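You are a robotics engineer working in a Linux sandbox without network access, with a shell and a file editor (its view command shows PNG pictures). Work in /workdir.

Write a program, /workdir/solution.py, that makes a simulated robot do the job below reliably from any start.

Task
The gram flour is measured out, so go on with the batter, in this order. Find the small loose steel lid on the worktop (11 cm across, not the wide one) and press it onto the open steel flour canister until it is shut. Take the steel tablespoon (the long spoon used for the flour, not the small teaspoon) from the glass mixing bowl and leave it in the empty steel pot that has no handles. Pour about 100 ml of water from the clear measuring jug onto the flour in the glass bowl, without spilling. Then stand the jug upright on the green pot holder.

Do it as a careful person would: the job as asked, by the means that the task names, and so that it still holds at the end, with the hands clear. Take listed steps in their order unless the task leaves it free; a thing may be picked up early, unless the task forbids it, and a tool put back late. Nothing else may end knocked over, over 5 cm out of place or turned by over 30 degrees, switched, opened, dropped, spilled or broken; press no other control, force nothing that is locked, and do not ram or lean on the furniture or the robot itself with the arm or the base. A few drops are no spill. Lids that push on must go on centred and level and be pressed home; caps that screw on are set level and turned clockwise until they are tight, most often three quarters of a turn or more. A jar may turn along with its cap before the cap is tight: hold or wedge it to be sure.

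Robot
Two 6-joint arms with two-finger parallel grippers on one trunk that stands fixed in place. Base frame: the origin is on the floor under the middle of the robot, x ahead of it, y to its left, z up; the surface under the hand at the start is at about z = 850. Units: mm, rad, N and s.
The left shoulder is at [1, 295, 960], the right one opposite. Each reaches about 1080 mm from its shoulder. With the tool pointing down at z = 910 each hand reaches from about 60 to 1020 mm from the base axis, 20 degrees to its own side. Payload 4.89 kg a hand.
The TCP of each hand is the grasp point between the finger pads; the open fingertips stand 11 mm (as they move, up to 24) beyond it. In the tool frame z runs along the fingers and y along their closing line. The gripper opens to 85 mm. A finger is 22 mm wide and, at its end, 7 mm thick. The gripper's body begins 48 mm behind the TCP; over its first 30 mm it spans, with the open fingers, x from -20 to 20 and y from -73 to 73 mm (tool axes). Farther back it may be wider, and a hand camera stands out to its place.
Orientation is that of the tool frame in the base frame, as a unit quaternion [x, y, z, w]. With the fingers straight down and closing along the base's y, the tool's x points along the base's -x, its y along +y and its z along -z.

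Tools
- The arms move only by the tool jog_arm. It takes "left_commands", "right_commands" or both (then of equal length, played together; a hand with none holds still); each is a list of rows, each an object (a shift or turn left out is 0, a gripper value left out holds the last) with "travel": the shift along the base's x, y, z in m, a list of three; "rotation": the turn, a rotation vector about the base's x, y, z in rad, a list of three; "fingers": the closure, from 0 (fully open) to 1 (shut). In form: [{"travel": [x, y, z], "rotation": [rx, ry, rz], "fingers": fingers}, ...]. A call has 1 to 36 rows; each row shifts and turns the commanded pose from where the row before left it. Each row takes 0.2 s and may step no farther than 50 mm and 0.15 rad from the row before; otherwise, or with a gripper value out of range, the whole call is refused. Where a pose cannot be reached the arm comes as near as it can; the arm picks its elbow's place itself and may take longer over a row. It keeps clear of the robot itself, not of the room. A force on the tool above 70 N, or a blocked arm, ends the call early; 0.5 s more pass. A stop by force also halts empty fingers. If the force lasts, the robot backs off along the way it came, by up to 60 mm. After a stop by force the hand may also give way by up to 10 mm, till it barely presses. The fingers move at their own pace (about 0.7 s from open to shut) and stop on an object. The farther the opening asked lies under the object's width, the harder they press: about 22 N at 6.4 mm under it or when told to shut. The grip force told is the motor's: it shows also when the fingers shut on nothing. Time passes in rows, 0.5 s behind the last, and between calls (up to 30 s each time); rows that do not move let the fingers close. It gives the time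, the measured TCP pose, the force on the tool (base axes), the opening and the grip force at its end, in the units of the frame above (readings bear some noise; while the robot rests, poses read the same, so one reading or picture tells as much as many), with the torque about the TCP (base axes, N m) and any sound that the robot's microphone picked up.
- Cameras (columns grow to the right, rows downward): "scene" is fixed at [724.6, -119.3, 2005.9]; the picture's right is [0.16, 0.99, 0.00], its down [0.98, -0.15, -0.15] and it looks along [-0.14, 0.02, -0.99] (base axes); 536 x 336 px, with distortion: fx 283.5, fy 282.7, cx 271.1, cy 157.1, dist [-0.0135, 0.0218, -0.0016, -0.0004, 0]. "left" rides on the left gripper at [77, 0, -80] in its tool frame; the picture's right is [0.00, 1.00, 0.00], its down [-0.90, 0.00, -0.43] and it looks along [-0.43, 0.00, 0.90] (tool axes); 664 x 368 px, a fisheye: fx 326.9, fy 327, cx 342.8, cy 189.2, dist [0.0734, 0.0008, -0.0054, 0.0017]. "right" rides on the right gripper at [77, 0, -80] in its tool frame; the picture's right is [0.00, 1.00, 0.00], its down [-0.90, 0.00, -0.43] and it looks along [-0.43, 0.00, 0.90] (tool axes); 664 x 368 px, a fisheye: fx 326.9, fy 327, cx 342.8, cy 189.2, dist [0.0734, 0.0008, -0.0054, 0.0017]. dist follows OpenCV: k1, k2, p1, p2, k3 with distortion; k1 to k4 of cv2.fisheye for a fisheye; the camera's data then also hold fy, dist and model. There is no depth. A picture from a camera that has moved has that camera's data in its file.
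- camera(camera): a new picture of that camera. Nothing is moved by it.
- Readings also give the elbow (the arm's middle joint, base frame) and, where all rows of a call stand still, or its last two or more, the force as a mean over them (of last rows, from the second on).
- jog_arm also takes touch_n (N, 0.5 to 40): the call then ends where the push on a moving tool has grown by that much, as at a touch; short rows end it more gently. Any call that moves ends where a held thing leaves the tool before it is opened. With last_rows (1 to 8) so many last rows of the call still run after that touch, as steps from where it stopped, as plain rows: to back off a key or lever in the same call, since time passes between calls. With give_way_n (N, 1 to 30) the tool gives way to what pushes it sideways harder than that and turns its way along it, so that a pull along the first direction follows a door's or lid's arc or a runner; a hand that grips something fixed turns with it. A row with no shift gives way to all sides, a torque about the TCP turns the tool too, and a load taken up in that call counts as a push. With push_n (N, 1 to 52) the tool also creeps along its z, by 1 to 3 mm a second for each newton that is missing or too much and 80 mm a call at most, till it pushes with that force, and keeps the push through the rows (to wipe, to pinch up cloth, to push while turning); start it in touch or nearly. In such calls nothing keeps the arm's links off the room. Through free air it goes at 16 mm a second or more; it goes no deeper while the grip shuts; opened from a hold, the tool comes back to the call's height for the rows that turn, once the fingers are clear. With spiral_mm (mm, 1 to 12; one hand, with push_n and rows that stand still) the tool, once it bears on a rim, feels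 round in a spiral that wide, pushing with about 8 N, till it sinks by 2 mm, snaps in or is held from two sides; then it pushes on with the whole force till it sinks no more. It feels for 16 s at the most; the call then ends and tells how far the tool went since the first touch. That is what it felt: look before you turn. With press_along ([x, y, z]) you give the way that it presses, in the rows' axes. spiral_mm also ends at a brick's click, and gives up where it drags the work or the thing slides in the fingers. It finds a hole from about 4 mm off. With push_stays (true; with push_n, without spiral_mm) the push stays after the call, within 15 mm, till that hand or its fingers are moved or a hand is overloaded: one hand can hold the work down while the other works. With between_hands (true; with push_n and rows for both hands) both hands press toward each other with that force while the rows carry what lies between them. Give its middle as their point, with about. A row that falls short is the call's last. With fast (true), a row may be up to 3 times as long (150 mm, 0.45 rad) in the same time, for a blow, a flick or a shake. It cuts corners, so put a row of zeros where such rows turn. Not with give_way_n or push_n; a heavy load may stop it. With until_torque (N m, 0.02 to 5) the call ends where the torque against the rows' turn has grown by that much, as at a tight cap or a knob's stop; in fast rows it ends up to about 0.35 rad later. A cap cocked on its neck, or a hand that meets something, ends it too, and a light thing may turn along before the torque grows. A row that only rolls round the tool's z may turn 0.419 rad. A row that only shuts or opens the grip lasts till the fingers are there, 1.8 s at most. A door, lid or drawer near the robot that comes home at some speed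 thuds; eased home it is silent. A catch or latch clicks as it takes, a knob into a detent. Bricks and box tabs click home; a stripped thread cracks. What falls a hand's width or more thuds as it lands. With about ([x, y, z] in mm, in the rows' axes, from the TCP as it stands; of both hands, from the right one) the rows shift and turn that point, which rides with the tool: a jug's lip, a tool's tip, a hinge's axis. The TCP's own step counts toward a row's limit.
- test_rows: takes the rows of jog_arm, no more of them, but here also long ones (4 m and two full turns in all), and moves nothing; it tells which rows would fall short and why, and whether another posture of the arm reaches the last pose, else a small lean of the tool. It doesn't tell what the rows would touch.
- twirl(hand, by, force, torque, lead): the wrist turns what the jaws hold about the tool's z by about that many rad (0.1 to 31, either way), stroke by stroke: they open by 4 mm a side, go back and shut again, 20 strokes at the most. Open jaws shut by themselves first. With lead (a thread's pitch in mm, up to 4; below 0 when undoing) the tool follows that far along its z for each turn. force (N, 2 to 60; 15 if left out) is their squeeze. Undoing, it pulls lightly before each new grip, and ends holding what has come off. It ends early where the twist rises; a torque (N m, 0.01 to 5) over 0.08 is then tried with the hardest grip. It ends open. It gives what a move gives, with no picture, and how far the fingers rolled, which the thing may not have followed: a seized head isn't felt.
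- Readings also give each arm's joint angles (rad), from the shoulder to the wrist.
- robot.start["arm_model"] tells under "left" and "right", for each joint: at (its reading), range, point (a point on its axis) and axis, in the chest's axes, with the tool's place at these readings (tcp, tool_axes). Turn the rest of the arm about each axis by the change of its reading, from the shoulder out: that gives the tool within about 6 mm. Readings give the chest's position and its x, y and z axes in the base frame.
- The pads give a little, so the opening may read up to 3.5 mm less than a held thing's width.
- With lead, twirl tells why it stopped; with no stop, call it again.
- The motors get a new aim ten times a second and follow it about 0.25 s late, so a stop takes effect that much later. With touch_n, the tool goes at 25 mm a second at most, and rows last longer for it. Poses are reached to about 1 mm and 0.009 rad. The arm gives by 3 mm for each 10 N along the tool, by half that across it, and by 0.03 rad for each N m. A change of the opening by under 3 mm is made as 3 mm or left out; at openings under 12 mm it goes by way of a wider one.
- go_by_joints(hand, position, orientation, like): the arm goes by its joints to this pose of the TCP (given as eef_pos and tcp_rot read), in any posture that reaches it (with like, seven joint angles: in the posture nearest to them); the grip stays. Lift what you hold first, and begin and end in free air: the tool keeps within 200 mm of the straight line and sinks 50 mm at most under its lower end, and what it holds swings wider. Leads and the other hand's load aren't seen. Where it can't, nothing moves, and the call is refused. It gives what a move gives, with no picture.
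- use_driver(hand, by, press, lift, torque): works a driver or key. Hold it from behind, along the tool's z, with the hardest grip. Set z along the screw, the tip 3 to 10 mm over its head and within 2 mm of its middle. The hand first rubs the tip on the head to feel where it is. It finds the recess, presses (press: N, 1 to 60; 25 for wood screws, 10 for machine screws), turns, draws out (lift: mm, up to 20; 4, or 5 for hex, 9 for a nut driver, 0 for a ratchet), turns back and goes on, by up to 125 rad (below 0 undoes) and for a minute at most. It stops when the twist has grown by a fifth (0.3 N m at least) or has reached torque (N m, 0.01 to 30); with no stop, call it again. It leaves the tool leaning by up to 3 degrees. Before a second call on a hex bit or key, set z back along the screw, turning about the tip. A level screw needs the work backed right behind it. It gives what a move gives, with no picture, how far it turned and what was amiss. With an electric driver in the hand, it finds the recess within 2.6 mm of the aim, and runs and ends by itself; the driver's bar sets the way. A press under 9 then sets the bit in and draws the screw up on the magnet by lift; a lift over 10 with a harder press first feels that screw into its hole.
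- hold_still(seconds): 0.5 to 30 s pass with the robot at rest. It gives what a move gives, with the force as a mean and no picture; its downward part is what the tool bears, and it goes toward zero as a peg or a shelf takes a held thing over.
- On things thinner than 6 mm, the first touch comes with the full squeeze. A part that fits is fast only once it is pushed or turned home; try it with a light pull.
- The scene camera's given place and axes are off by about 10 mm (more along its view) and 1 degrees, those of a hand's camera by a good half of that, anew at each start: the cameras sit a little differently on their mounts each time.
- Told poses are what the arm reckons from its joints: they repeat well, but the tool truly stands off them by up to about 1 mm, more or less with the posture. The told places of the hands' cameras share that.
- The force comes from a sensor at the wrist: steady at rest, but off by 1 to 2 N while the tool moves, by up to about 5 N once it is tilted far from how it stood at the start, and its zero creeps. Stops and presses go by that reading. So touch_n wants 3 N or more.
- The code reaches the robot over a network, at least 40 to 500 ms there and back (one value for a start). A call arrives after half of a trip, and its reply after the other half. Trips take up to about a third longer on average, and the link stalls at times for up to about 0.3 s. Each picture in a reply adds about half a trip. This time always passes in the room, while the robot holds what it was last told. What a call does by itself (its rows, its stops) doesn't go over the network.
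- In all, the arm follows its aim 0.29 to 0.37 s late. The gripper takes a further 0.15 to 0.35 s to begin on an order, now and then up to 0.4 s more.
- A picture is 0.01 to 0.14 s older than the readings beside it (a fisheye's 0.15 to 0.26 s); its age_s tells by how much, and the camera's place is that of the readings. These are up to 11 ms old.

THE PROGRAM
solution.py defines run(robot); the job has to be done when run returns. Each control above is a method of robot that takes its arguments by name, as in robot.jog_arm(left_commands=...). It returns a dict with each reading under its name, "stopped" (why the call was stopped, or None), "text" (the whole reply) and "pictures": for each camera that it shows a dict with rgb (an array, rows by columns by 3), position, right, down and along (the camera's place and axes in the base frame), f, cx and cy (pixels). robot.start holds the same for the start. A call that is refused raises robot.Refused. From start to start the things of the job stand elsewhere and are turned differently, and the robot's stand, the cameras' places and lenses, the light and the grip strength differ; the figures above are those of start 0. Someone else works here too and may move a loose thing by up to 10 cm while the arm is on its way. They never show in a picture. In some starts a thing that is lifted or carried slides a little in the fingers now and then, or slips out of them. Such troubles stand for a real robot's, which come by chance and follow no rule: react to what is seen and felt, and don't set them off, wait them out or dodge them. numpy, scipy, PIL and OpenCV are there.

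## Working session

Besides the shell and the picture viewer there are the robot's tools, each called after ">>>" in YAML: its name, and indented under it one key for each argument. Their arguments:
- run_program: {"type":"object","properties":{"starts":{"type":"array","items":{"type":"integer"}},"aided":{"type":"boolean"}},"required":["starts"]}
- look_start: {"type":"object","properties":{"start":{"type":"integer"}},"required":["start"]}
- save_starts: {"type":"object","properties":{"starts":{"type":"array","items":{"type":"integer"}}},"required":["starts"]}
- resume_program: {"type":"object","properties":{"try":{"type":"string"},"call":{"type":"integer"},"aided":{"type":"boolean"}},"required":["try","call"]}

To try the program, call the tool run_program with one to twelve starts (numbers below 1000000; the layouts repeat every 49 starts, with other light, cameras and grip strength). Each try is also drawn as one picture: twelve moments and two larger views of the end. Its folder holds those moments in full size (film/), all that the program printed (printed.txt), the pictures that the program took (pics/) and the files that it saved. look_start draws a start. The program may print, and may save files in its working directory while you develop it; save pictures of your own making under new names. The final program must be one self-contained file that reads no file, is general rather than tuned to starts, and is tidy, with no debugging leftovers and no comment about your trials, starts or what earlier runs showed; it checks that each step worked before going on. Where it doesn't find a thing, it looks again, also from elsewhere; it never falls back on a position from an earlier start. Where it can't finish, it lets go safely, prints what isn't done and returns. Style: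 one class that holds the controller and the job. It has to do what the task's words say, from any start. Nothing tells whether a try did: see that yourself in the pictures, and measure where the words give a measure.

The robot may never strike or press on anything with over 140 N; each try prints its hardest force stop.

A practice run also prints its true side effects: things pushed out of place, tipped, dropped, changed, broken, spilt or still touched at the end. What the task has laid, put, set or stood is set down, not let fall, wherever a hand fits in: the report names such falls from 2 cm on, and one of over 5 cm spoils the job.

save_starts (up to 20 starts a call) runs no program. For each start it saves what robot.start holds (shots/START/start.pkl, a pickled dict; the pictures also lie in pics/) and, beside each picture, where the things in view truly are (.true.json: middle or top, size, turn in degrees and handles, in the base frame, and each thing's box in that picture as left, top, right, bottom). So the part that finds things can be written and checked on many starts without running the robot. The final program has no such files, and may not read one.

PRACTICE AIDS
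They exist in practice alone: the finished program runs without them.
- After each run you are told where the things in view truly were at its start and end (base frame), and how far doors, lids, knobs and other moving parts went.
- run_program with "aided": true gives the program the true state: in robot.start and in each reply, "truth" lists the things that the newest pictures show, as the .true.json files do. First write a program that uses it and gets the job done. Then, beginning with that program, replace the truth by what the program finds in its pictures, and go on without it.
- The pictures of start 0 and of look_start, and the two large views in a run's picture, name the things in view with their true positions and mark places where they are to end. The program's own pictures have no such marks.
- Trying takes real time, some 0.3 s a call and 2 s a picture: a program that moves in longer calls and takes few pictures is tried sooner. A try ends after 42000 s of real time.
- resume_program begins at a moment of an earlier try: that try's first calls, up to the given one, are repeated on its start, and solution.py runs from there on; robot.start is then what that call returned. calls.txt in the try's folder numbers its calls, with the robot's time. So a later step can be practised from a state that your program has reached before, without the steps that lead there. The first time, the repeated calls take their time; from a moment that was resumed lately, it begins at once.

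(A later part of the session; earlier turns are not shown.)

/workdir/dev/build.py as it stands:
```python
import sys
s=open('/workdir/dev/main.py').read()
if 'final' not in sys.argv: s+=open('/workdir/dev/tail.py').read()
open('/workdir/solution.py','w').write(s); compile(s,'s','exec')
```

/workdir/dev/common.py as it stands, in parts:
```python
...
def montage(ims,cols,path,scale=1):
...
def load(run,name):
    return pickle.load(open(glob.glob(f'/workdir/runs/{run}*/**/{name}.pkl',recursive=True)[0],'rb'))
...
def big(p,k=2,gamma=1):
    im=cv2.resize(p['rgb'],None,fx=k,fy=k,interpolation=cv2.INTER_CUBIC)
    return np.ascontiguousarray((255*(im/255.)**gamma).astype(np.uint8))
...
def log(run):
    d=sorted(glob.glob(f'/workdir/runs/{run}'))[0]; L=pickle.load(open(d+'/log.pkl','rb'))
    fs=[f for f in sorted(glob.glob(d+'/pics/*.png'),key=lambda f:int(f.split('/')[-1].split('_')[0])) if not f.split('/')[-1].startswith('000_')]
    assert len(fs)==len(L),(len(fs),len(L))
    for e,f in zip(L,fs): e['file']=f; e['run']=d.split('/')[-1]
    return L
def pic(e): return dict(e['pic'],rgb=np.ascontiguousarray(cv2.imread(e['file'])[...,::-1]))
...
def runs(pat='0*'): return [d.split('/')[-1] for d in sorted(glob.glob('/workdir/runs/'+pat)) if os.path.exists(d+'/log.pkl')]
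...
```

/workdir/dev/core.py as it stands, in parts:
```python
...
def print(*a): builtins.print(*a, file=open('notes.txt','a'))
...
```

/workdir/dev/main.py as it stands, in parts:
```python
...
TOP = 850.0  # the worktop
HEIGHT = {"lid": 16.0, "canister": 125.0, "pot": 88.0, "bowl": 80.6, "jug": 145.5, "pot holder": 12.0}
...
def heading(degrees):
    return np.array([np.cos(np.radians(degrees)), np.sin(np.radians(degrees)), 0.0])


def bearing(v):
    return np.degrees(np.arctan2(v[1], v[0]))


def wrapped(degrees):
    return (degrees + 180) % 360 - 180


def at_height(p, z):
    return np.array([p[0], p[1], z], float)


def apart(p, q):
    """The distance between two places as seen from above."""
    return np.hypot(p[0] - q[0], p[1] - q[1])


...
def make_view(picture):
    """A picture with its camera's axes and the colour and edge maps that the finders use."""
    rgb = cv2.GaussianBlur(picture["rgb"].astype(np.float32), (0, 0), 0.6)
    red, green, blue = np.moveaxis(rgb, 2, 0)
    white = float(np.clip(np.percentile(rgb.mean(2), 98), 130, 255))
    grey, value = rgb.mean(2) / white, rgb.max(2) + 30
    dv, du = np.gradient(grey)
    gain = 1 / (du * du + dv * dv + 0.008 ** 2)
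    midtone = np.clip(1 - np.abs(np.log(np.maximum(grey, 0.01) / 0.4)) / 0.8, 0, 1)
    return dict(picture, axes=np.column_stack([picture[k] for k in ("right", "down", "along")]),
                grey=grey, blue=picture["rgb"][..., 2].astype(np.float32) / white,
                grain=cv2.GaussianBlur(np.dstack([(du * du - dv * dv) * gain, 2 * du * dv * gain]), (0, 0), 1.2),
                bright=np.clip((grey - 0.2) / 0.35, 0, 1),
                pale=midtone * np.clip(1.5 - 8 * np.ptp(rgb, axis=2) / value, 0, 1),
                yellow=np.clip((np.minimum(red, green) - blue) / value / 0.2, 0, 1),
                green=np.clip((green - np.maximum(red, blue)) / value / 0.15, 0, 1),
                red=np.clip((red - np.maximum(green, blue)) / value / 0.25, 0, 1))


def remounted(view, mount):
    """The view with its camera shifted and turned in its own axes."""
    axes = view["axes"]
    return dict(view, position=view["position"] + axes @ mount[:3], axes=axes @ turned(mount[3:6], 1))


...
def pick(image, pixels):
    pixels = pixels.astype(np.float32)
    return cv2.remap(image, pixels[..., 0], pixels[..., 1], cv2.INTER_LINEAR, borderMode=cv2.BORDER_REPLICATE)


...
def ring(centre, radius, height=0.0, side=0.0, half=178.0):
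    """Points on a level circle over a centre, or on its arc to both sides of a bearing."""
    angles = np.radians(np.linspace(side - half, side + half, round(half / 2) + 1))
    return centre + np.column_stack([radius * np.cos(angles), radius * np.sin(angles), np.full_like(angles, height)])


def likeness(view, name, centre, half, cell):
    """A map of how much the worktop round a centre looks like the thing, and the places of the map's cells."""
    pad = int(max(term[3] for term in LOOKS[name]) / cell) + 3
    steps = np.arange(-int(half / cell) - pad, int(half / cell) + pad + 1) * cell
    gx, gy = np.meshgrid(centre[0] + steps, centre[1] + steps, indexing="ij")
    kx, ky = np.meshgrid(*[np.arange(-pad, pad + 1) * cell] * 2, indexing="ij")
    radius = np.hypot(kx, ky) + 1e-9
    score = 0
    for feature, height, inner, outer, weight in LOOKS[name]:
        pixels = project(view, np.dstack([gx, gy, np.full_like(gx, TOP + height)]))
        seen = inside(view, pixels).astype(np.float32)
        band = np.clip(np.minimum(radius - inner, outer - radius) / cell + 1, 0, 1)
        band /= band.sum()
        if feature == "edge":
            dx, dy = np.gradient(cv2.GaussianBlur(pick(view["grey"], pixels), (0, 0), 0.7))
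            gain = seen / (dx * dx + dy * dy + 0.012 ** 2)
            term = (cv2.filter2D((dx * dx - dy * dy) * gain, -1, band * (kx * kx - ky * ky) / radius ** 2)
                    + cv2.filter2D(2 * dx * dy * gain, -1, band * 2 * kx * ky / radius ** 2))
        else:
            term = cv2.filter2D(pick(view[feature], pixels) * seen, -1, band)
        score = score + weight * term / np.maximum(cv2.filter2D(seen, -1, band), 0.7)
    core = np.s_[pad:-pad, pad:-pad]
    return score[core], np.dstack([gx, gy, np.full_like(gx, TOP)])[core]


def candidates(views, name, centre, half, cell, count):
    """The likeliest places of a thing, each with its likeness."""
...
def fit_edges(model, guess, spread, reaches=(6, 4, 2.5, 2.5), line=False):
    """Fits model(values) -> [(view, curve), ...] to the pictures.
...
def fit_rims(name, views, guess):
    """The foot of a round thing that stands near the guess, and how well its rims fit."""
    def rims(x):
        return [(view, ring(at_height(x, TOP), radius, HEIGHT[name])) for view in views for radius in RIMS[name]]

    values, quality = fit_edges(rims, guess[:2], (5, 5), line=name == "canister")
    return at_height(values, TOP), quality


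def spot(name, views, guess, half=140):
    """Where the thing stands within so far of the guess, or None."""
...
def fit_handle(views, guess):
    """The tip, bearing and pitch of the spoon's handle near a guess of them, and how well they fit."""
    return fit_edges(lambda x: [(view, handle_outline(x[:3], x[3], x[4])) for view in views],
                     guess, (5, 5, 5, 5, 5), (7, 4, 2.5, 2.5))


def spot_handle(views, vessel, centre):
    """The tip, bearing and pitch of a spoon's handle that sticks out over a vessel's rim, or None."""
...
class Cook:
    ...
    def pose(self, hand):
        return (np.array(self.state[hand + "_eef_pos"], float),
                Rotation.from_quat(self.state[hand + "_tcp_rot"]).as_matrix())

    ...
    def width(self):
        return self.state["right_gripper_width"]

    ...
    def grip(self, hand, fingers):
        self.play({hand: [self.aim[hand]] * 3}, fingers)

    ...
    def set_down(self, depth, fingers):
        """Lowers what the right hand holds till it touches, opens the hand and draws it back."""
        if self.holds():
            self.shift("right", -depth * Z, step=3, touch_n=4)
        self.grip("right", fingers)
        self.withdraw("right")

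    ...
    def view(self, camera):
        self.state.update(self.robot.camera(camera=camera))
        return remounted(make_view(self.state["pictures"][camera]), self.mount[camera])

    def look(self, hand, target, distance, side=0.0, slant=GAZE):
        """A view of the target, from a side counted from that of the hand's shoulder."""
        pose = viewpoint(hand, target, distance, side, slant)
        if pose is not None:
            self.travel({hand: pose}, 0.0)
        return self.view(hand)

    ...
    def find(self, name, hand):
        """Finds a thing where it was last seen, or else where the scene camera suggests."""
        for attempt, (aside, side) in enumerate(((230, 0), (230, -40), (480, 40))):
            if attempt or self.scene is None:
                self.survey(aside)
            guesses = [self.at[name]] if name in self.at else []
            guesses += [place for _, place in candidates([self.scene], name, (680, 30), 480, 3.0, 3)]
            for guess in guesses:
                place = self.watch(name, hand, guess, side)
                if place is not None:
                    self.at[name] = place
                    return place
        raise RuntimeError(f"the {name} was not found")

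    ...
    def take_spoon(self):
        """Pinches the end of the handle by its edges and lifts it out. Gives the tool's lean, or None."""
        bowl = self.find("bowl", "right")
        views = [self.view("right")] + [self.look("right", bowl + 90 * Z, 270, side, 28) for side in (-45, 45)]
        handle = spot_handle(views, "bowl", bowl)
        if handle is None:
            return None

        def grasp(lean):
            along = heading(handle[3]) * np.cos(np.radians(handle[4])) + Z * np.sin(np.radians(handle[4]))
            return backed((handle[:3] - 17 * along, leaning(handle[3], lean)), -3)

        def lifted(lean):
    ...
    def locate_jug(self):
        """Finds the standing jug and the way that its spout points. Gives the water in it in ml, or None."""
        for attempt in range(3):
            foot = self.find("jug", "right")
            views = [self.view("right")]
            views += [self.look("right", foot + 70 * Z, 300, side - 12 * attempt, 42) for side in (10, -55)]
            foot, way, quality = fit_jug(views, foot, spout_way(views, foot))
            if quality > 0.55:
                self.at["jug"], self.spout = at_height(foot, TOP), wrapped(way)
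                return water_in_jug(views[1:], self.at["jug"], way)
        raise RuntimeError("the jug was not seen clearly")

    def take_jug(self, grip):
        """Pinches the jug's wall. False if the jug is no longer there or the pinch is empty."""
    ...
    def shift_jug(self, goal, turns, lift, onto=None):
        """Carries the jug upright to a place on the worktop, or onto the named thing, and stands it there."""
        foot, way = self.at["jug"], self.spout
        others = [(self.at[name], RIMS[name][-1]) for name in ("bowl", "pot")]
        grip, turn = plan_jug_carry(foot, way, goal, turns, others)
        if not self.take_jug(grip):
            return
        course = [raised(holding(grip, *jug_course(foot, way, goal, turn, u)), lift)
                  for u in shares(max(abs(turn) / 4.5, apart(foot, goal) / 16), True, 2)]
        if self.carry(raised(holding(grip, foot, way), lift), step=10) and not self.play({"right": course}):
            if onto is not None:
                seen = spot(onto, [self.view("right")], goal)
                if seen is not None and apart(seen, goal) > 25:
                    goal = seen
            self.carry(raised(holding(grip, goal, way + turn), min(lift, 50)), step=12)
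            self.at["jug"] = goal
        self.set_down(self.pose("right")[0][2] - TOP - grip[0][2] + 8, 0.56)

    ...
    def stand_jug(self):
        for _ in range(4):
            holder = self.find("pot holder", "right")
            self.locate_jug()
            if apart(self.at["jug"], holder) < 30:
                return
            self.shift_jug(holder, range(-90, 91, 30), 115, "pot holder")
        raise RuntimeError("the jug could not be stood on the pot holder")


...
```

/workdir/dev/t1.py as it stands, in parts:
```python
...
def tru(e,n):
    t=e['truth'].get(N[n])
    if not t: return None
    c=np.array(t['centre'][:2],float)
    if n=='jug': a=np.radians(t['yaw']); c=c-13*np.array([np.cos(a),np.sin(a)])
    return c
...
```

View /workdir/viz/a.png

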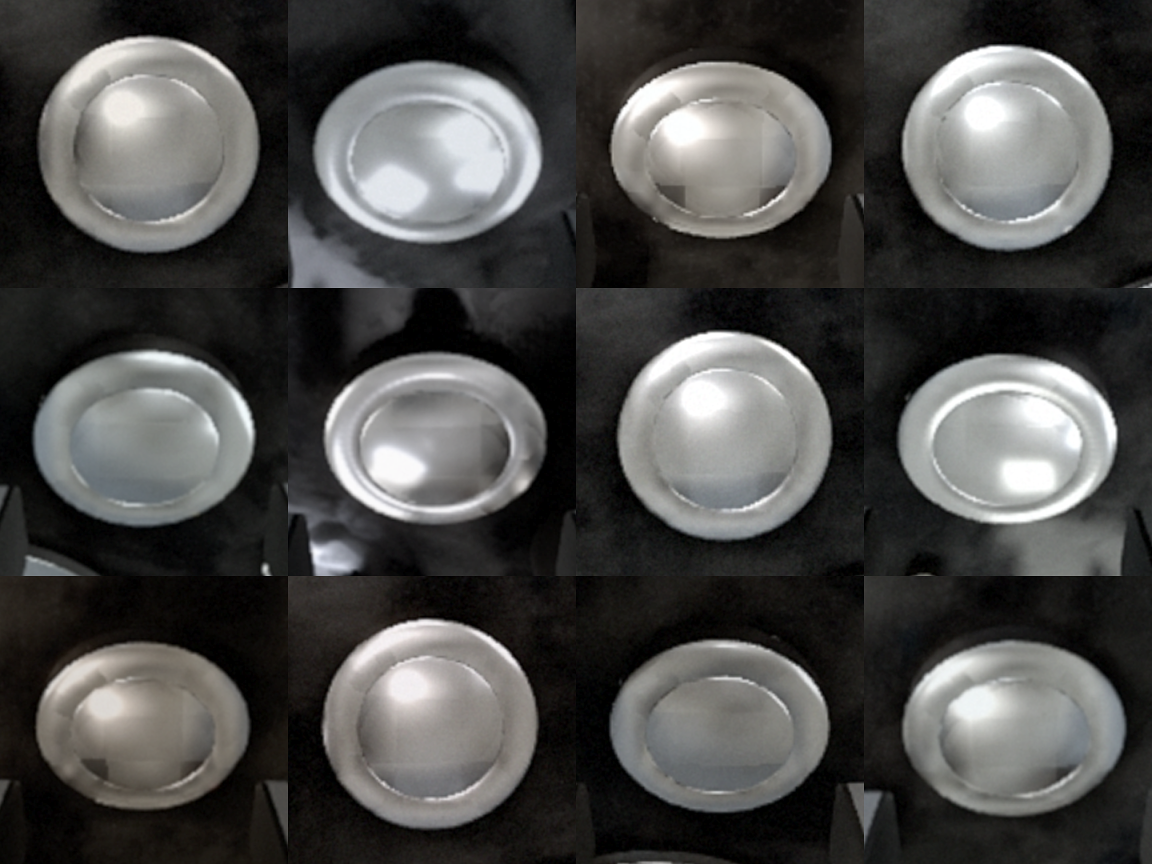

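```bash
cd /workdir/dev; python3 - <<'E'
import re
s=open('main.py').read()
def rep(a,b,n=1):
    global s
    assert s.count(a)>=1,a
    if n==1: assert s.count(a)==1,(a,s.count(a))
    s=s.replace(a,b)
rep('''    midtone = np.clip(1 - np.abs(np.log(np.maximum(grey, 0.01) / 0.4)) / 0.8, 0, 1)
''','''    midtone = np.clip(1 - np.abs(np.log(np.maximum(grey, 0.01) / 0.4)) / 0.8, 0, 1)
    greenness = np.clip((green - np.maximum(red, blue)) / value / 0.15, 0, 1)
''')
rep("bright=np.clip((grey - 0.2) / 0.35, 0, 1),","bright=np.clip((grey - 0.2) / 0.35, 0, 1) * (1 - greenness),")
rep("green=np.clip((green - np.maximum(red, blue)) / value / 0.15, 0, 1),","green=greenness,")
rep("np.full_like(gx, TOP + height)","np.full_like(gx, centre[2] + height)")
rep("np.dstack([gx, gy, np.full_like(gx, TOP)])[core]","np.dstack([gx, gy, np.full_like(gx, centre[2])])[core]")
rep("ring(at_height(x, TOP), radius, HEIGHT[name]))","ring(at_height(x, guess[2]), radius, HEIGHT[name]))")
rep("return at_height(values, TOP), quality","return at_height(values, guess[2]), quality")
rep("name, (680, 30), 480","name, (680, 30, TOP), 480")
rep('self.at["jug"], self.spout = at_height(foot, TOP), wrapped(way)','self.at["jug"], self.spout = at_height(foot, self.at["jug"][2]), wrapped(way)')
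rep('self.set_down(self.pose("right")[0][2] - TOP - grip[0][2] + 8, 0.56)','self.set_down(self.pose("right")[0][2] - TOP - grip[0][2] + 5, 0.56)')
rep('''seen = spot(onto, [self.view("right")], goal)
                if seen is not None and apart(seen, goal) > 25:
                    goal = seen''','''seen = spot(onto, [self.view("right")], self.at[onto])
                if seen is not None and apart(seen, goal) > 40:
                    goal = at_height(seen, goal[2])''')
rep("min(lift, 50)","min(lift, 40)")
rep('self.shift_jug(holder, range(-90, 91, 30), 115, "pot holder")','self.shift_jug(holder + HEIGHT["pot holder"] * Z, range(-90, 91, 30), 110, "pot holder")')
rep('''        if not self.take_jug(grip):
            return False
        firm = self.width()''','''        before = self.view("scene")
        if not self.take_jug(grip):
            return False
        firm = self.width()''')
rep('''            self.view("right")
''','''            self.view("right"), self.view("scene")
''')
open('main.py','w').write(s)
E
cat > u2.py <<'E'
from common import *
import main as m, time
from t1 import tru
M=pickle.load(open('mounts.pkl','rb'))
def V(e,r): return m.remounted(m.make_view(pic(e)),M[r,e['cam']])
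D=[(V(e,r),m.at_height(tru(e,'lid'),850),e['tag']) for r in runs('0[12]*') for e in log(r) if e['tag'] in('lid','lidhover')]
E=[]
for v,c,tag in D:
    s,p=m.candidates([v],'lid',c,60,1.25,1)[0]; side=m.bearing(v['position']-p)
    x,q=m.fit_edges(lambda x:[(v,m.ring(m.at_height(x,850),r,h)) for r,h in ((x[2],16),(x[3],x[4]))],[*p[:2],36.7,53,16],(5,5,2,2,2))
    a=m.heading(side); d=m.at_height(x,850)-c; E.append([d@a,np.cross(a,d)[2],q,*x[2:]])
E=np.array(E); print(E.mean(0),E.std(0),'minq %.2f'%E[:,2].min(),np.abs(E[:,:2]).max(0))
for r in runs('0[12]*'):
    e=[e for e in log(r) if e['tag']=='jugend'][0]; v=V(e,r); c=m.at_height(tru(e,'jug'),862)
    out=[]
    for s,p in m.candidates([v],'jug',c,140,1.25,2):
        p,q=m.fit_rims('jug',[v],p); out+=[s,q,m.apart(p,c)]
    print(np.round(out,2),end=' ')
print()
import t1
for n,nn in dict(lid='lid',pot='pot',can='canister',bowl='bowl',jug='jug',holder='pot holder').items():
    R=[]
    for r in runs('0[12]*'):
        L=log(r); c=tru(L[2],n)
        if c is None: continue
        cs=m.candidates([m.make_view(pic(L[0]))],nn,(680,30,850),480,3.,3); R.append(min([k for k,(s,p) in enumerate(cs) if m.apart(p,c)<50]+[9]))
    print(n,R)
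# spoon
for tags,ves,vn in ((('spoon',),'bowl','bowl'),(('potspoon',),'pot','pot')):
  for r in runs('0[12]*'):
    es=[e for e in log(r) if e['tag'] in tags]; vs=[V(e,r) for e in es]; c=m.at_height(tru(es[0],vn),850); t0=time.time(); h=m.spot_handle(vs,ves,c)
    print(ves,None if h is None else (np.round(h-[*c,0,0],0),round(m.fit_handle(vs,h)[1],2)),'%.1fs'%(time.time()-t0))
E
python3 u2.py
```

```text
[-0.4 -0.1  0.9 36.3 53.6 14.2] [1.4 1.4 0.  0.3 0.3 0.9] minq 0.85 [2.8 2.7]
[  0.9   0.7   2.    0.3   0.2 137.2] [ 0.9  0.7  0.4  0.3  0.2 82.6] [ 0.9  0.7  2.2  0.4  0.3 85.1] [  0.8   0.7   3.4   0.4   0.3 115.8] [  0.8   0.7   3.4   0.5   0.1 150.8] [ 0.7  0.8  1.2  0.4  0.3 73. ] [  0.9   0.7   4.7   0.3   0.1 148.2] [ 0.8  0.7  2.4  0.3  0.3 77.7] [ 0.9  0.7  4.4  0.3  0.3 67.3] [  0.7   0.8   3.1   0.4   0.2 137.6] [  0.9   0.8   4.1   0.4   0.2 100.3] [ 0.8  0.7  1.6  0.3  0.4 54.2] [ 0.7  0.6  1.5  0.3  0.3 78.7] [  0.7   0.7   1.6   0.3   0.2 117.9] [ 0.6  0.7  0.5  0.4  0.3 95.6] 
lid [0, 0, 0, 0, 0, 0, 0, 0, 0, 0, 0, 0, 0, 0]
pot [0, 0, 0, 0, 0, 0, 0, 0, 0, 0, 0, 0, 0, 0, 0]
can [0, 0, 0, 0, 0, 0, 0, 0, 0, 0, 0, 0, 0, 0, 0]
bowl [0, 0, 0, 0, 0, 0, 0, 0, 0, 0, 0, 0, 0, 0, 0]
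jug [0, 0, 0, 0, 0, 0, 0, 0, 0, 0, 0, 0, 0, 0, 0]
holder [0, 0, 0, 0, 0, 0, 0, 0, 0, 0, 0, 0, 0, 0, 0]
bowl (array([-106.,  -70.,  110.,  207.,   24.]), np.float32(0.78)) 0.6s
bowl (array([-107.,  -70.,  109.,  205.,   27.]), np.float32(0.95)) 0.4s
bowl (array([-108.,  -72.,  110.,  208.,   23.]), np.float32(0.82)) 0.5s
bowl (array([-107.,  -73.,  110.,  208.,   25.]), np.float32(0.76)) 0.4s
bowl (array([-107.,  -72.,  110.,  207.,   24.]), np.float32(0.76)) 0.5s
bowl (array([-106.,  -70.,  111.,  208.,   26.]), np.float32(0.81)) 0.5s
bowl (array([-108.,  -73.,  110.,  208.,   26.]), np.float32(0.71)) 0.5s
bowl (array([-107.,  -72.,  110.,  208.,   26.]), np.float32(0.74)) 0.5s
bowl (array([-108.,  -72.,  110.,  207.,   24.]), np.float32(0.79)) 0.5s
bowl (array([-108.,  -73.,  111.,  208.,   24.]), np.float32(0.8)) 0.5s
bowl (array([-109.,  -72.,  110.,  207.,   25.]), np.float32(0.77)) 0.5s
bowl (array([-108.,  -69.,  110.,  207.,   25.]), np.float32(0.81)) 0.5s
bowl (array([-107.,  -72.,  110.,  207.,   25.]), np.float32(0.75)) 0.5s
bowl (array([-106.,  -71.,  111.,  208.,   25.]), np.float32(0.71)) 0.5s
bowl (array([-107.,  -71.,  111.,  208.,   26.]), np.float32(0.76)) 0.5s
pot None 0.2s
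pot None 0.3s
pot None 0.3s
pot (array([-71., -83., 102., 223.,  27.]), np.float32(0.65)) 0.2s
pot None 0.3s
pot (array([-83., -67.,  98., 218.,  27.]), np.float32(0.65)) 0.3s
pot None 0.2s
pot (array([-70., 121., 145.,  88.,  25.]), np.float32(0.85)) 0.3s
pot (array([-86., -69., 109., 218.,  27.]), np.float32(0.51)) 0.2s
pot (array([-142.,   12.,  136.,  155.,   26.]), np.float32(0.55)) 0.3s
pot (array([ 68., 106., 113., 114.,  39.]), np.float32(0.93)) 0.3s
pot (array([-92., -61., 104., 206.,  27.]), np.float32(0.55)) 0.3s
pot (array([-84., -71., 105., 220.,  27.]), np.float32(0.55)) 0.3s
pot (array([-79., 143., 100.,  88.,  26.]), np.float32(0.85)) 0.3s
pot None 0.3s
```

```bash
cd /workdir/dev; cat > ed.py <<'E'
class Ed:
    def __init__(s,f='/workdir/dev/main.py'): s.f=f; s.s=open(f).read()
    def __call__(s,a,b,n=1):
        assert s.s.count(a)==n or (n==0 and s.s.count(a)),(a,s.s.count(a)); s.s=s.s.replace(a,b)
    def between(s,a,b,new):
        assert s.s.count(a)==1,(a,s.s.count(a)); i=s.s.index(a); j=s.s.index(b,i+len(a)); s.s=s.s[:i]+new+s.s[j:]
    def save(s): compile(s.s,'m','exec'); open(s.f,'w').write(s.s)
E
python3 - <<'E'
from ed import Ed
rep=Ed()
rep('''HEIGHT = {"lid": 16.0, "canister": 125.0, "pot": 88.0, "bowl": 80.6, "jug": 145.5, "pot holder": 12.0}
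RIMS = {"lid": (36.7, 55.3), "canister": (50.9,), "pot": (66.8, 77.8), "bowl": (91.0,), "jug": (59.2,)}
''','''HEIGHT = {"lid": 15.0, "canister": 125.0, "pot": 88.0, "bowl": 80.6, "jug": 145.5, "pot holder": 12.0}
RIMS = {"lid": (36.3, 53.6), "canister": (50.9,), "pot": (66.8, 77.8), "bowl": (91.0,), "jug": (59.2,)}  # radii
''')
rep('''LEAST = {"lid": (1.1, 0.6), "canister": (0.4, 0.5), "pot": (0.8, 0.6), "bowl": (1.2, 0.5),
         "jug": (0.1, 0.6), "pot holder": (0.6, 0.0)}''','''LEAST = {"lid": (1.1, 0.55), "canister": (0.6, 0.45), "pot": (0.85, 0.4), "bowl": (1.3, 0.55),
         "jug": (0.1, 0.5), "pot holder": (0.55, 0.0)}''')
rep.between('def spot_handle(','    score = 0\n    for view in views:\n        edge,','''def spot_handle(views, vessel, centre, sides=np.arange(0, 360, 1.5)):
    """The tip, bearing and pitch of a spoon's handle that sticks out over a vessel's rim, or None."""
    side, beyond, skew, slope = (grid.ravel() for grid in np.meshgrid(
        sides, np.arange(14, 60, 5.0), np.arange(-27, 28, 9.0), (0.5, 0.77)))
    radius = RIMS[vessel][-1] + beyond
    tips = centre + np.column_stack([radius * np.cos(np.radians(side)), radius * np.sin(np.radians(side)),
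                                     HEIGHT[vessel] + slope * beyond])
''')
rep('''return spot_handle(views, "pot", pot) is not None''','''return spot_handle(views, "pot", pot, side + np.arange(-45, 45, 1.5)) is not None''')
rep('''self.look("right", pot + 80 * Z, 260,''','''self.look("right", pot + 60 * heading(side) + 90 * Z, 240,''')
rep.save()
E
python3 build.py
```

```text
(no output)
```

>>> run_program:
  starts: [11,16,19]
  aided: true

```text
start 11: the program ran to its end; ended at 101 s after 49 calls; force stops 0; side effects: none; picture: runs/021_start11/film.png
truly, at the start (base frame, mm): gram flour canister middle [447.0, 227.0, 912.0], turned -88.0 degrees; steel tablespoon middle [918.0, -67.0, 905.0], turned -152.0 degrees; small steel pot middle [462.0, 27.0, 894.0], turned 17.0 degrees; measuring jug middle [848.0, -247.0, 922.0], turned -26.0 degrees; glass mixing bowl middle [952.0, -31.0, 890.0], turned -90.0 degrees; pot holder middle [431.0, -284.0, 856.0], turned 119.0 degrees; ladle middle [650.0, 0.0, 894.0], turned -86.0 degrees; gram flour canister lid middle [490.0, 360.0, 859.0], turned -90.0 degrees; chopped onion bowl middle [750.0, 200.0, 868.0], turned -90.0 degrees; spice box lid middle [695.0, 410.0, 857.0], turned -90.0 degrees; chopped coriander bowl middle [755.0, 10.0, 868.0], turned -90.0 degrees; teaspoon middle [500.0, 550.0, 857.0], turned -90.0 degrees; chopped green chilli bowl middle [745.0, 105.0, 868.0], turned -90.0 degrees
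truly, at the end (base frame, mm): gram flour canister middle [447.0, 227.0, 912.0], turned -88.0 degrees; steel tablespoon middle [918.0, -67.0, 905.0], turned -152.0 degrees; small steel pot middle [462.0, 27.0, 894.0], turned 17.0 degrees; measuring jug middle [848.0, -247.0, 922.0], turned -26.0 degrees; glass mixing bowl middle [952.0, -31.0, 890.0], turned -90.0 degrees; pot holder middle [431.0, -284.0, 856.0], turned 119.0 degrees
truly, parts that move: kitchen scale tare button slides from 0 (shut) to 2 (open) mm: -0 at the start, -0 to -0 on the way, -0 at the end
Stopped: the canister was not found. Not done: press the lid onto the canister; leave the tablespoon in the pot; pour 100 ml of water onto the flour; stand the jug on the pot holder.

start 16: the program crashed; ended at 172 s after 101 calls; force stops 0; side effects: none; picture: runs/021_start16/film.png
truly, at the start (base frame, mm): gram flour canister middle [447.0, 164.0, 912.0], turned -122.0 degrees; steel tablespoon middle [968.0, -117.0, 905.0], turned -152.0 degrees; small steel pot middle [450.0, -87.0, 894.0], turned -165.0 degrees; measuring jug middle [815.0, -265.0, 922.0], turned -125.0 degrees; glass mixing bowl middle [1002.0, -81.0, 890.0], turned -90.0 degrees; pot holder middle [481.0, -292.0, 856.0], turned -90.0 degrees; gram flour canister lid middle [540.0, 310.0, 859.0], turned -90.0 degrees; teaspoon middle [550.0, 500.0, 857.0], turned -90.0 degrees; spice box lid middle [745.0, 360.0, 857.0], turned -90.0 degrees
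truly, at the end (base frame, mm): gram flour canister middle [449.0, 163.0, 912.0], turned -119.0 degrees; steel tablespoon middle [968.0, -117.0, 905.0], turned -152.0 degrees; small steel pot middle [450.0, -87.0, 894.0], turned -165.0 degrees; measuring jug middle [815.0, -265.0, 922.0], turned -125.0 degrees; glass mixing bowl middle [1002.0, -81.0, 890.0], turned -90.0 degrees; pot holder middle [481.0, -292.0, 856.0], turned -90.0 degrees; chopped coriander bowl middle [805.0, -40.0, 868.0], turned -90.0 degrees; ladle middle [700.0, -50.0, 894.0], turned -86.0 degrees; used soup spoon middle [1029.0, 83.0, 869.0], turned 24.0 degrees; skimmer middle [1031.0, -470.0, 1237.0], turned -175.0 degrees; chopped green chilli bowl middle [795.0, 55.0, 868.0], turned -90.0 degrees; small steel plate middle [1002.0, 124.0, 860.0], turned -90.0 degrees; soup spoon middle [985.0, 150.0, 869.0], turned 104.0 degrees; soup spoon middle [1036.0, 148.0, 869.0], turned 100.0 degrees; gram flour canister lid middle [449.0, 163.0, 970.0], turned -93.0 degrees; chopped onion bowl middle [800.0, 150.0, 868.0], turned -90.0 degrees
truly, parts that move: kitchen scale tare button slides from 0 (shut) to 2 (open) mm: -0 at the start, -0 to -0 on the way, -0 at the end; top brown cabinet drawer slides from 0 (shut) to 575 (open) mm: 0 at the start, 0 to 0 on the way, 0 at the end; big burner knob turns from 0 (shut) to 170 (open) degrees: 0 at the start, 0 to 0 on the way, 0 at the end; pot cupboard drawer slides from 0 (shut) to 575 (open) mm: 0 at the start, 0 to 0 on the way, 0 at the end
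Traceback (most recent call last):
  File "solution.py", line 1134, in run
    try: c.work()
         ~~~~~~^^
  File "solution.py", line 533, in work
    step()
    ~~~~^^
  File "solution.py", line 896, in move_spoon
    grip = self.take_spoon()
  File "solution.py", line 1125, in g
    r = f(*a, **k); n = thing(a) if callable(thing) else thing
  File "solution.py", line 907, in take_spoon
    handle = spot_handle(views, "bowl", bowl)
  File "solution.py", line 1125, in g
    r = f(*a, **k); n = thing(a) if callable(thing) else thing
  File "solution.py", line 387, in spot_handle
    contrast = pick(view["bright"], project(view, within)) - pick(view["bright"], project(view, around))
               ~~~~^^^^^^^^^^^^^^^^^^^^^^^^^^^^^^^^^^^^^^^
  File "solution.py", line 200, in pick
    return cv2.remap(image, pixels[..., 0], pixels[..., 1], cv2.INTER_LINEAR, borderMode=cv2.BORDER_REPLICATE)
           ~~~~~~~~~^^^^^^^^^^^^^^^^^^^^^^^^^^^^^^^^^^^^^^^^^^^^^^^^^^^^^^^^^^^^^^^^^^^^^^^^^^^^^^^^^^^^^^^^^^
cv2.error: OpenCV(4.12.0) /io/opencv/modules/imgproc/src/imgwarp.cpp:1713: error: (-215:Assertion failed) dst.cols < SHRT_MAX && dst.rows < SHRT_MAX && src.cols < SHRT_MAX && src.rows < SHRT_MAX in function 'remap'

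start 19: the program ran to its end; ended at 64 s after 44 calls; force stops 0; side effects: none; picture: runs/021_start19/film.png
truly, at the start (base frame, mm): gram flour canister middle [401.0, 116.0, 912.0], turned 169.0 degrees; steel tablespoon middle [918.0, -167.0, 905.0], turned -152.0 degrees; small steel pot middle [480.0, -110.0, 894.0], turned -90.0 degrees; measuring jug middle [711.0, -369.0, 922.0], turned 175.0 degrees; glass mixing bowl middle [952.0, -131.0, 890.0], turned -90.0 degrees; pot holder middle [443.0, -342.0, 856.0], turned -17.0 degrees; ladle middle [650.0, -100.0, 894.0], turned -86.0 degrees; gram flour canister lid middle [490.0, 260.0, 859.0], turned -90.0 degrees; chopped onion bowl middle [750.0, 100.0, 868.0], turned -90.0 degrees
truly, at the end (base frame, mm): gram flour canister middle [401.0, 116.0, 912.0], turned 169.0 degrees; steel tablespoon middle [918.0, -167.0, 905.0], turned -152.0 degrees; small steel pot middle [480.0, -110.0, 894.0], turned -90.0 degrees; measuring jug middle [711.0, -369.0, 922.0], turned 175.0 degrees; glass mixing bowl middle [952.0, -131.0, 890.0], turned -90.0 degrees; pot holder middle [443.0, -342.0, 856.0], turned -17.0 degrees
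Stopped: the right camera could not be calibrated. Not done: press the lid onto the canister; leave the tablespoon in the pot; pour 100 ml of water onto the flour; stand the jug on the pot holder.
```

```bash
cd /workdir/runs; for s in 11 16 19; do echo "== $s"; cut -c1-170 021_start$s/notes.txt | head -50; done; wc -l ../dev/main.py
```

```text
== 11
    5 > survey #0 (230) = None  
   10   spot #1 (canister) = [446.2 234.  850. ] T[447, 227, 912] y-88 t0 
   12   spot #2 (canister) = [445.6 234.3 850. ] T[447, 227, 912] y-88 t0 
   29   fit_mount #6  = [-5.5 -2.8 -4.1  0.6 -0.  -0. ]  
   40   spot #7 (canister) = None T[447, 227, 912] y-88 t0 
   42   spot #8 (canister) = None T[447, 227, 912] y-88 t0 
   47   spot #9 (canister) = None T[447, 227, 912] y-88 t0 
   51   spot #10 (canister) = None T[447, 227, 912] y-88 t0 
   58 > survey #11 (230) = None  
   62   spot #12 (canister) = None T[447, 227, 912] y-88 t0 
   64   spot #13 (canister) = None T[447, 227, 912] y-88 t0 
   68   spot #14 (canister) = None T[447, 227, 912] y-88 t0 
   73   spot #15 (canister) = [449.8 220.4 850. ] T[447, 227, 912] y-88 t0 
   76   spot #16 (canister) = None T[447, 227, 912] y-88 t0 
   83 > survey #17 (480) = None  
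   86   spot #18 (canister) = None T[447, 227, 912] y-88 t0 
   88   spot #19 (canister) = None T[447, 227, 912] y-88 t0 
   93   spot #20 (canister) = None T[447, 227, 912] y-88 t0 
   97   spot #21 (canister) = None T[447, 227, 912] y-88 t0 
== 16
    4 > survey #0 (230) = None  
    8   spot #1 (canister) = [444.5 156.6 850. ] T[447, 164, 912] y-122 t0 
   10   spot #2 (canister) = [443.9 156.9 850. ] T[447, 164, 912] y-122 t0 
   24   fit_mount #6  = [ 0.7  1.8  0.5 -0.9  0.1  0.8]  
   33   spot #7 (canister) = [447.7 167.7 850. ] T[447, 164, 912] y-122 t0 
   34   spot #8 (canister) = [447.5 167.5 850. ] T[447, 164, 912] y-122 t0 
   48   fit_mount #12  = [-2.3 -1.1  7.  -0.7 -0.1  0.6]  
   52   spot #13 (canister) = [449.4 163.2 850. ] T[447, 164, 912] y-122 t0 
   54   spot #14 (canister) = [449.5 163.5 850. ] T[447, 164, 912] y-122 t0 
   57   spot #15 (lid) = [542.9 309.8 850. ] T[540, 310, 859] y-90 t0 
   58   spot #16 (lid) = [543.1 310.  850. ] T[540, 310, 859] y-90 t0 
   58   plan_lid_grip #16  = -60  
   64 SHORT right 10 take_lid/travel [ 585.8  235.9 1133.4]
   68   spot #18 (lid) = [540.3 309.7 850. ] T[540, 310, 859] y-90 t0 
   76   fit_lid #20  = ([542.3 308.4 850.9] [0.4 0.  0. ]) T[540, 310, 859] y-90 t0 
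   91   fit_lid #22  = ([544.2 304.4 857.8] [-0.1 -0.   0. ]) T[542, 305, 867] y-90 t0 
   91 > take_lid #22  = True T[542, 305, 867] y-90 t0 
  100   fit_lid #24  = ([ 449.5  160.8 1074.4] [-0.4  0.9  0. ]) T[448, 162, 1083] y-93 t1 
  120   fit_lid #26  = ([446.6 165.4 964.3] [-1.   2.2  0. ]) T[449, 163, 974] y-94 t2 
  125 > seat_lid #26  = True T[449, 163, 971] y-93 t0 
  135 touch press_lid  z 1004.3 1320.6 w85.2
  137 TEXT press_lid ['heard: snap']
  142 SHORT left 20 press_lid [ 446.7  164.5 1037.6]
  144 touch press_lid  z 1003.3 1320.3 w85.2
  151 > press_lid #26  = None T[449, 163, 970] y-93 t0 
  154   spot #27 (pot holder) = [ 469.8 -292.8  850. ] T[481, -292, 856] y-90 t0 
  155   spot #28 (pot holder) = [ 468.5 -292.8  850. ] T[481, -292, 856] y-90 t0 
  158   spot #29 (pot) = [449.3 -87.9 850. ] T[450, -87, 894] y-165 t0 
  160   spot #30 (pot) = [448.7 -88.4 850. ] T[450, -87, 894] y-165 t0 
  163   spot #31 (bowl) = [1001.3  -81.6  850. ] T[1002, -81, 890] y-90 t0 
  165   spot #32 (bowl) = [1001.6  -81.4  850. ] T[1002, -81, 890] y-90 t0 
== 19
    4 > survey #0 (230) = None  
    8   spot #1 (canister) = None T[401, 116, 912] y169 t0 
   11   spot #2 (canister) = None T[401, 116, 912] y169 t0 
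   15   spot #3 (canister) = [ 896.1 -159.2  850. ] T[401, 116, 912] y169 t0 
   17   spot #4 (canister) = [ 893.3 -156.9  850. ] T[401, 116, 912] y169 t0 
   27   fit_mount #8  = None  
   31   spot #9 (canister) = [ 892.7 -156.5  850. ] T[401, 116, 912] y169 t0 
   32   spot #10 (canister) = [ 892.9 -156.6  850. ] T[401, 116, 912] y169 t0 
   43   fit_mount #14  = None  
   47   spot #15 (canister) = [ 892.8 -156.4  850. ] T[401, 116, 912] y169 t0 
   49   spot #16 (canister) = [ 892.6 -156.3  850. ] T[401, 116, 912] y169 t0 
   60   fit_mount #20  = None  
1073 ../dev/main.py
```

```bash
cd /workdir/dev; cat > u3.py <<'E'
from common import *
import main as m
from t1 import tru
def V(e): return m.remounted(m.make_view(pic(e)),e['mount'])
if __name__=='__main__':
  ims=[]
  for r,ns in (('021_start11',(2,7,12,16)),('021_start19',(1,4))):
    L=log(r)
    for n in ns:
        e=L[n]; v=V(e); c=m.at_height(tru(e,'can'),850) if n!=4 else np.array([893,-157,850.])
        print(r,n,[(round(float(s),2),round(float(m.fit_rims('canister',[v],p)[1]),2),round(m.apart(p,c))) for s,p in m.candidates([v],'canister',c,140,1.25,3)])
        ims.append(big(pic(e),1,.8))
  montage(ims,2,'/workdir/viz/a.png')
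E
python3 u3.py
```

```text
021_start11 2 [(1.29, 0.77, 6), (0.22, 0.13, 49), (0.18, 0.09, 169)]
021_start11 7 [(1.15, 0.43, 7), (0.21, 0.06, 43), (0.17, 0.05, 115)]
021_start11 12 [(1.1, 0.43, 6), (0.19, 0.11, 44), (0.19, 0.05, 114)]
021_start11 16 [(1.13, 0.38, 5), (0.22, 0.21, 109), (0.18, 0.04, 46)]
021_start19 1 [(0.96, 0.33, 7), (0.25, 0.12, 56), (0.25, 0.14, 153)]
021_start19 4 [(0.8, 0.46, 2), (0.23, 0.13, 103), (0.22, 0.15, 164)]
```

View /workdir/viz/a.png

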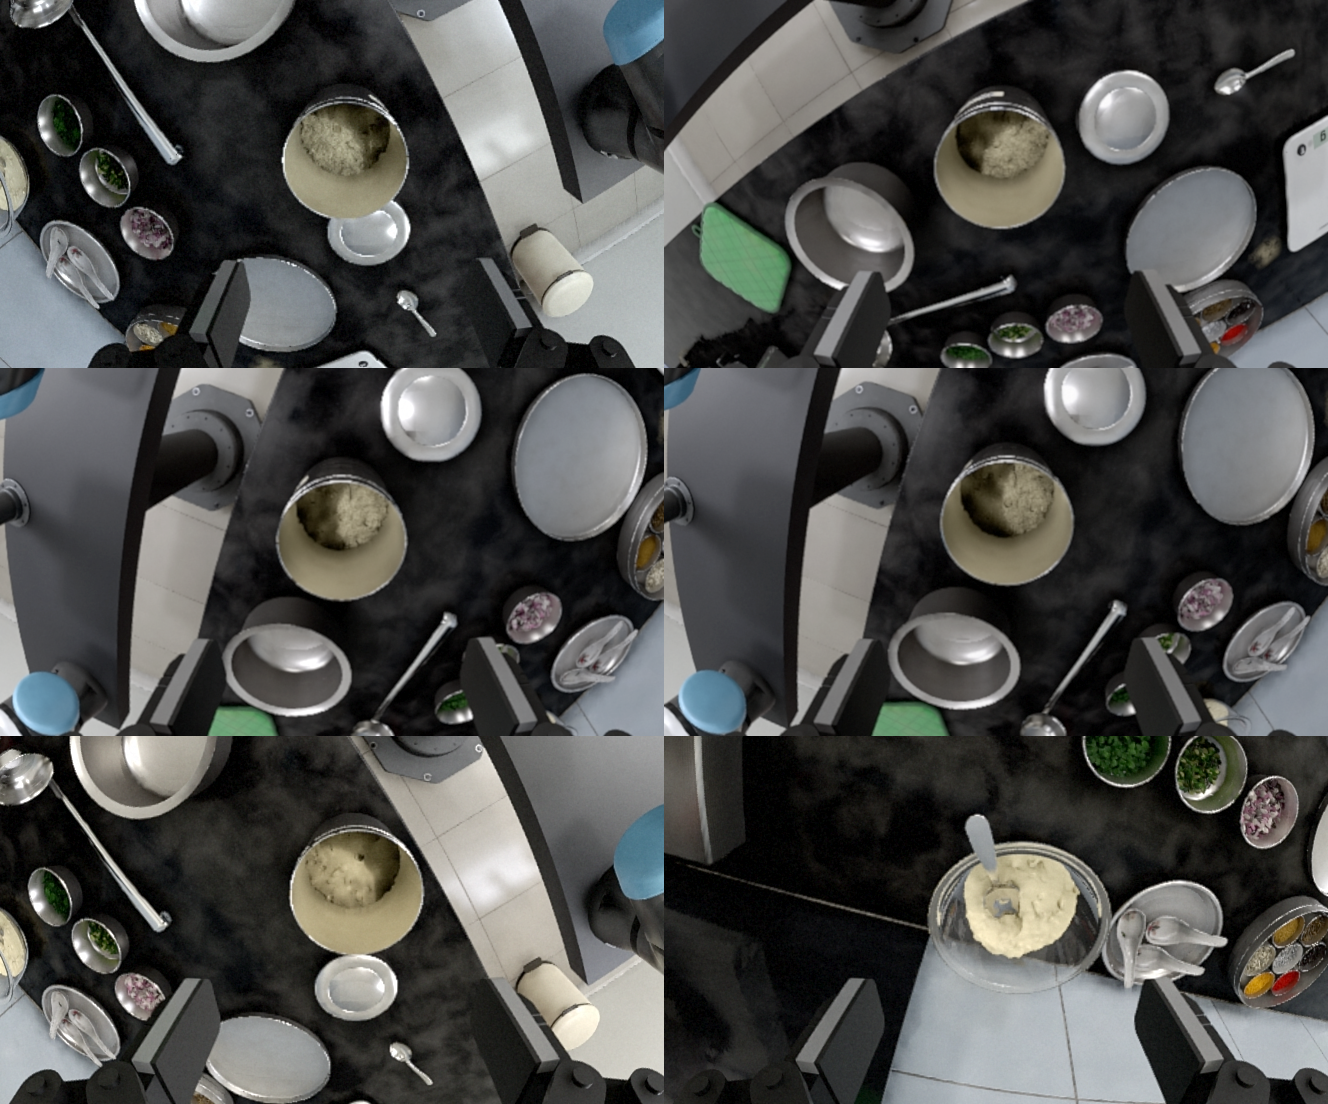

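```bash
cd /workdir/dev; python3 - <<'E'
from ed import Ed
rep=Ed()
rep('''        return [(view, ring(at_height(x, guess[2]), radius, HEIGHT[name])) for view in views for radius in RIMS[name]]

    values, quality = fit_edges(rims, guess[:2], (5, 5), line=name == "canister")''','''        return [(view, ring(at_height(x, guess[2]), radius * x[2], HEIGHT[name]))
                for view in views for radius in RIMS[name]]

    values, quality = fit_edges(rims, (*guess[:2], 1), (5, 5, 0.01), line=name == "canister")''')
rep('''    return at_height(values, guess[2]), quality''','''    return at_height(values, guess[2]), quality * (abs(values[2] - 1) < 0.06)''')
rep('''def pick(image, pixels):
    pixels = pixels.astype(np.float32)
    return cv2.remap(image, pixels[..., 0], pixels[..., 1], cv2.INTER_LINEAR, borderMode=cv2.BORDER_REPLICATE)
''','''def pick(image, pixels):
    """The image's values at a table of pixels."""
    return np.concatenate([cv2.remap(image, pixels[first:first + 30000].astype(np.float32), None, cv2.INTER_LINEAR,
                                     borderMode=cv2.BORDER_REPLICATE) for first in range(0, len(pixels), 30000)])
''')
rep('''                self.mount[hand] = mount
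                return
''','''                self.mount[hand] = mount
                return
            del self.at["canister"]
''')
rep.save()
E
cat > u4.py <<'E'
from common import *
import main as m
from t1 import tru
G=[];B=[]
for r in runs('0[12]*'):
    for k,e in enumerate(log(r)):
        if e['cam']=='scene' or tru(e,'can') is None or tru(e,'bowl') is None: continue
        v=None
        if e['tag'] in('calib',) or e['tag'].startswith('calibrate'):
            v=m.make_view(pic(e)); c=m.at_height(tru(e,'can'),850)
            if m.apart(v['position'],c)<200:
                s,p=m.candidates([v],'canister',c,140,1.25,1)[0]; p,q=m.fit_rims('canister',[v],p); G.append([s,q,m.apart(p,c),v['position'][2]])
        c=m.at_height(tru(e,'bowl'),850)
        if e['tag'] in('bowl','spoon') or (e['tag'].startswith('calibrate') and m.apart(e['pic']['position'],c)<250):
            v=m.make_view(pic(e)); s,p=m.candidates([v],'canister',c,140,1.25,1)[0]; p,q=m.fit_rims('canister',[v],p); B.append([s,q])
G=np.array(G);B=np.array(B); F=G[G[:,3]>1230]; print(len(G),np.sort(F[:,0])[:6],np.sort(F[:,1])[:8].round(2).tolist(),G.min(0),G[:,2].max()); print(len(B),np.sort(B[:,0])[-6:],np.sort(B[:,1])[-8:].round(2).tolist(), np.sort(B.sum(1))[-4:].round(2).tolist(),np.sort(F[:,:2].sum(1))[:4].round(2).tolist())
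E
python3 u4.py
```

```text
150 [1.1 1.1 1.2 1.2 1.2 1.2] [0.79, 0.81, 0.83, 0.9, 0.93, 0.93, 0.93, 0.94] [   0.7    0.     0.5 1118.2] 13.902168841414431
66 [0.9 0.9 0.9 0.9 1.  1. ] [0.49000000953674316, 0.49000000953674316, 0.5099999904632568, 0.5099999904632568, 0.5299999713897705, 0.550000011920929, 0.5600000023841858, 0.5600000023841858] [1.4299999475479126, 1.440000057220459, 1.440000057220459, 1.4500000476837158] [2.01, 2.05, 2.08, 2.09]
```

```bash
cd /workdir/dev; python3 - <<'E'
from ed import Ed
rep=Ed()
rep('"canister": (0.6, 0.45)','"canister": (0.6, 0.6)')
rep('lid + 260 * Z, standoff=25','lid + 200 * Z, standoff=25')
rep('seen[0][2] < rim[2] - 5 and np.linalg.norm(seen[1]) < 2.5:','seen[0][2] + 56 * np.radians(np.linalg.norm(seen[1])) < rim[2] - 4:')
rep.save()
E
python3 build.py
```

```text
(no output)
```

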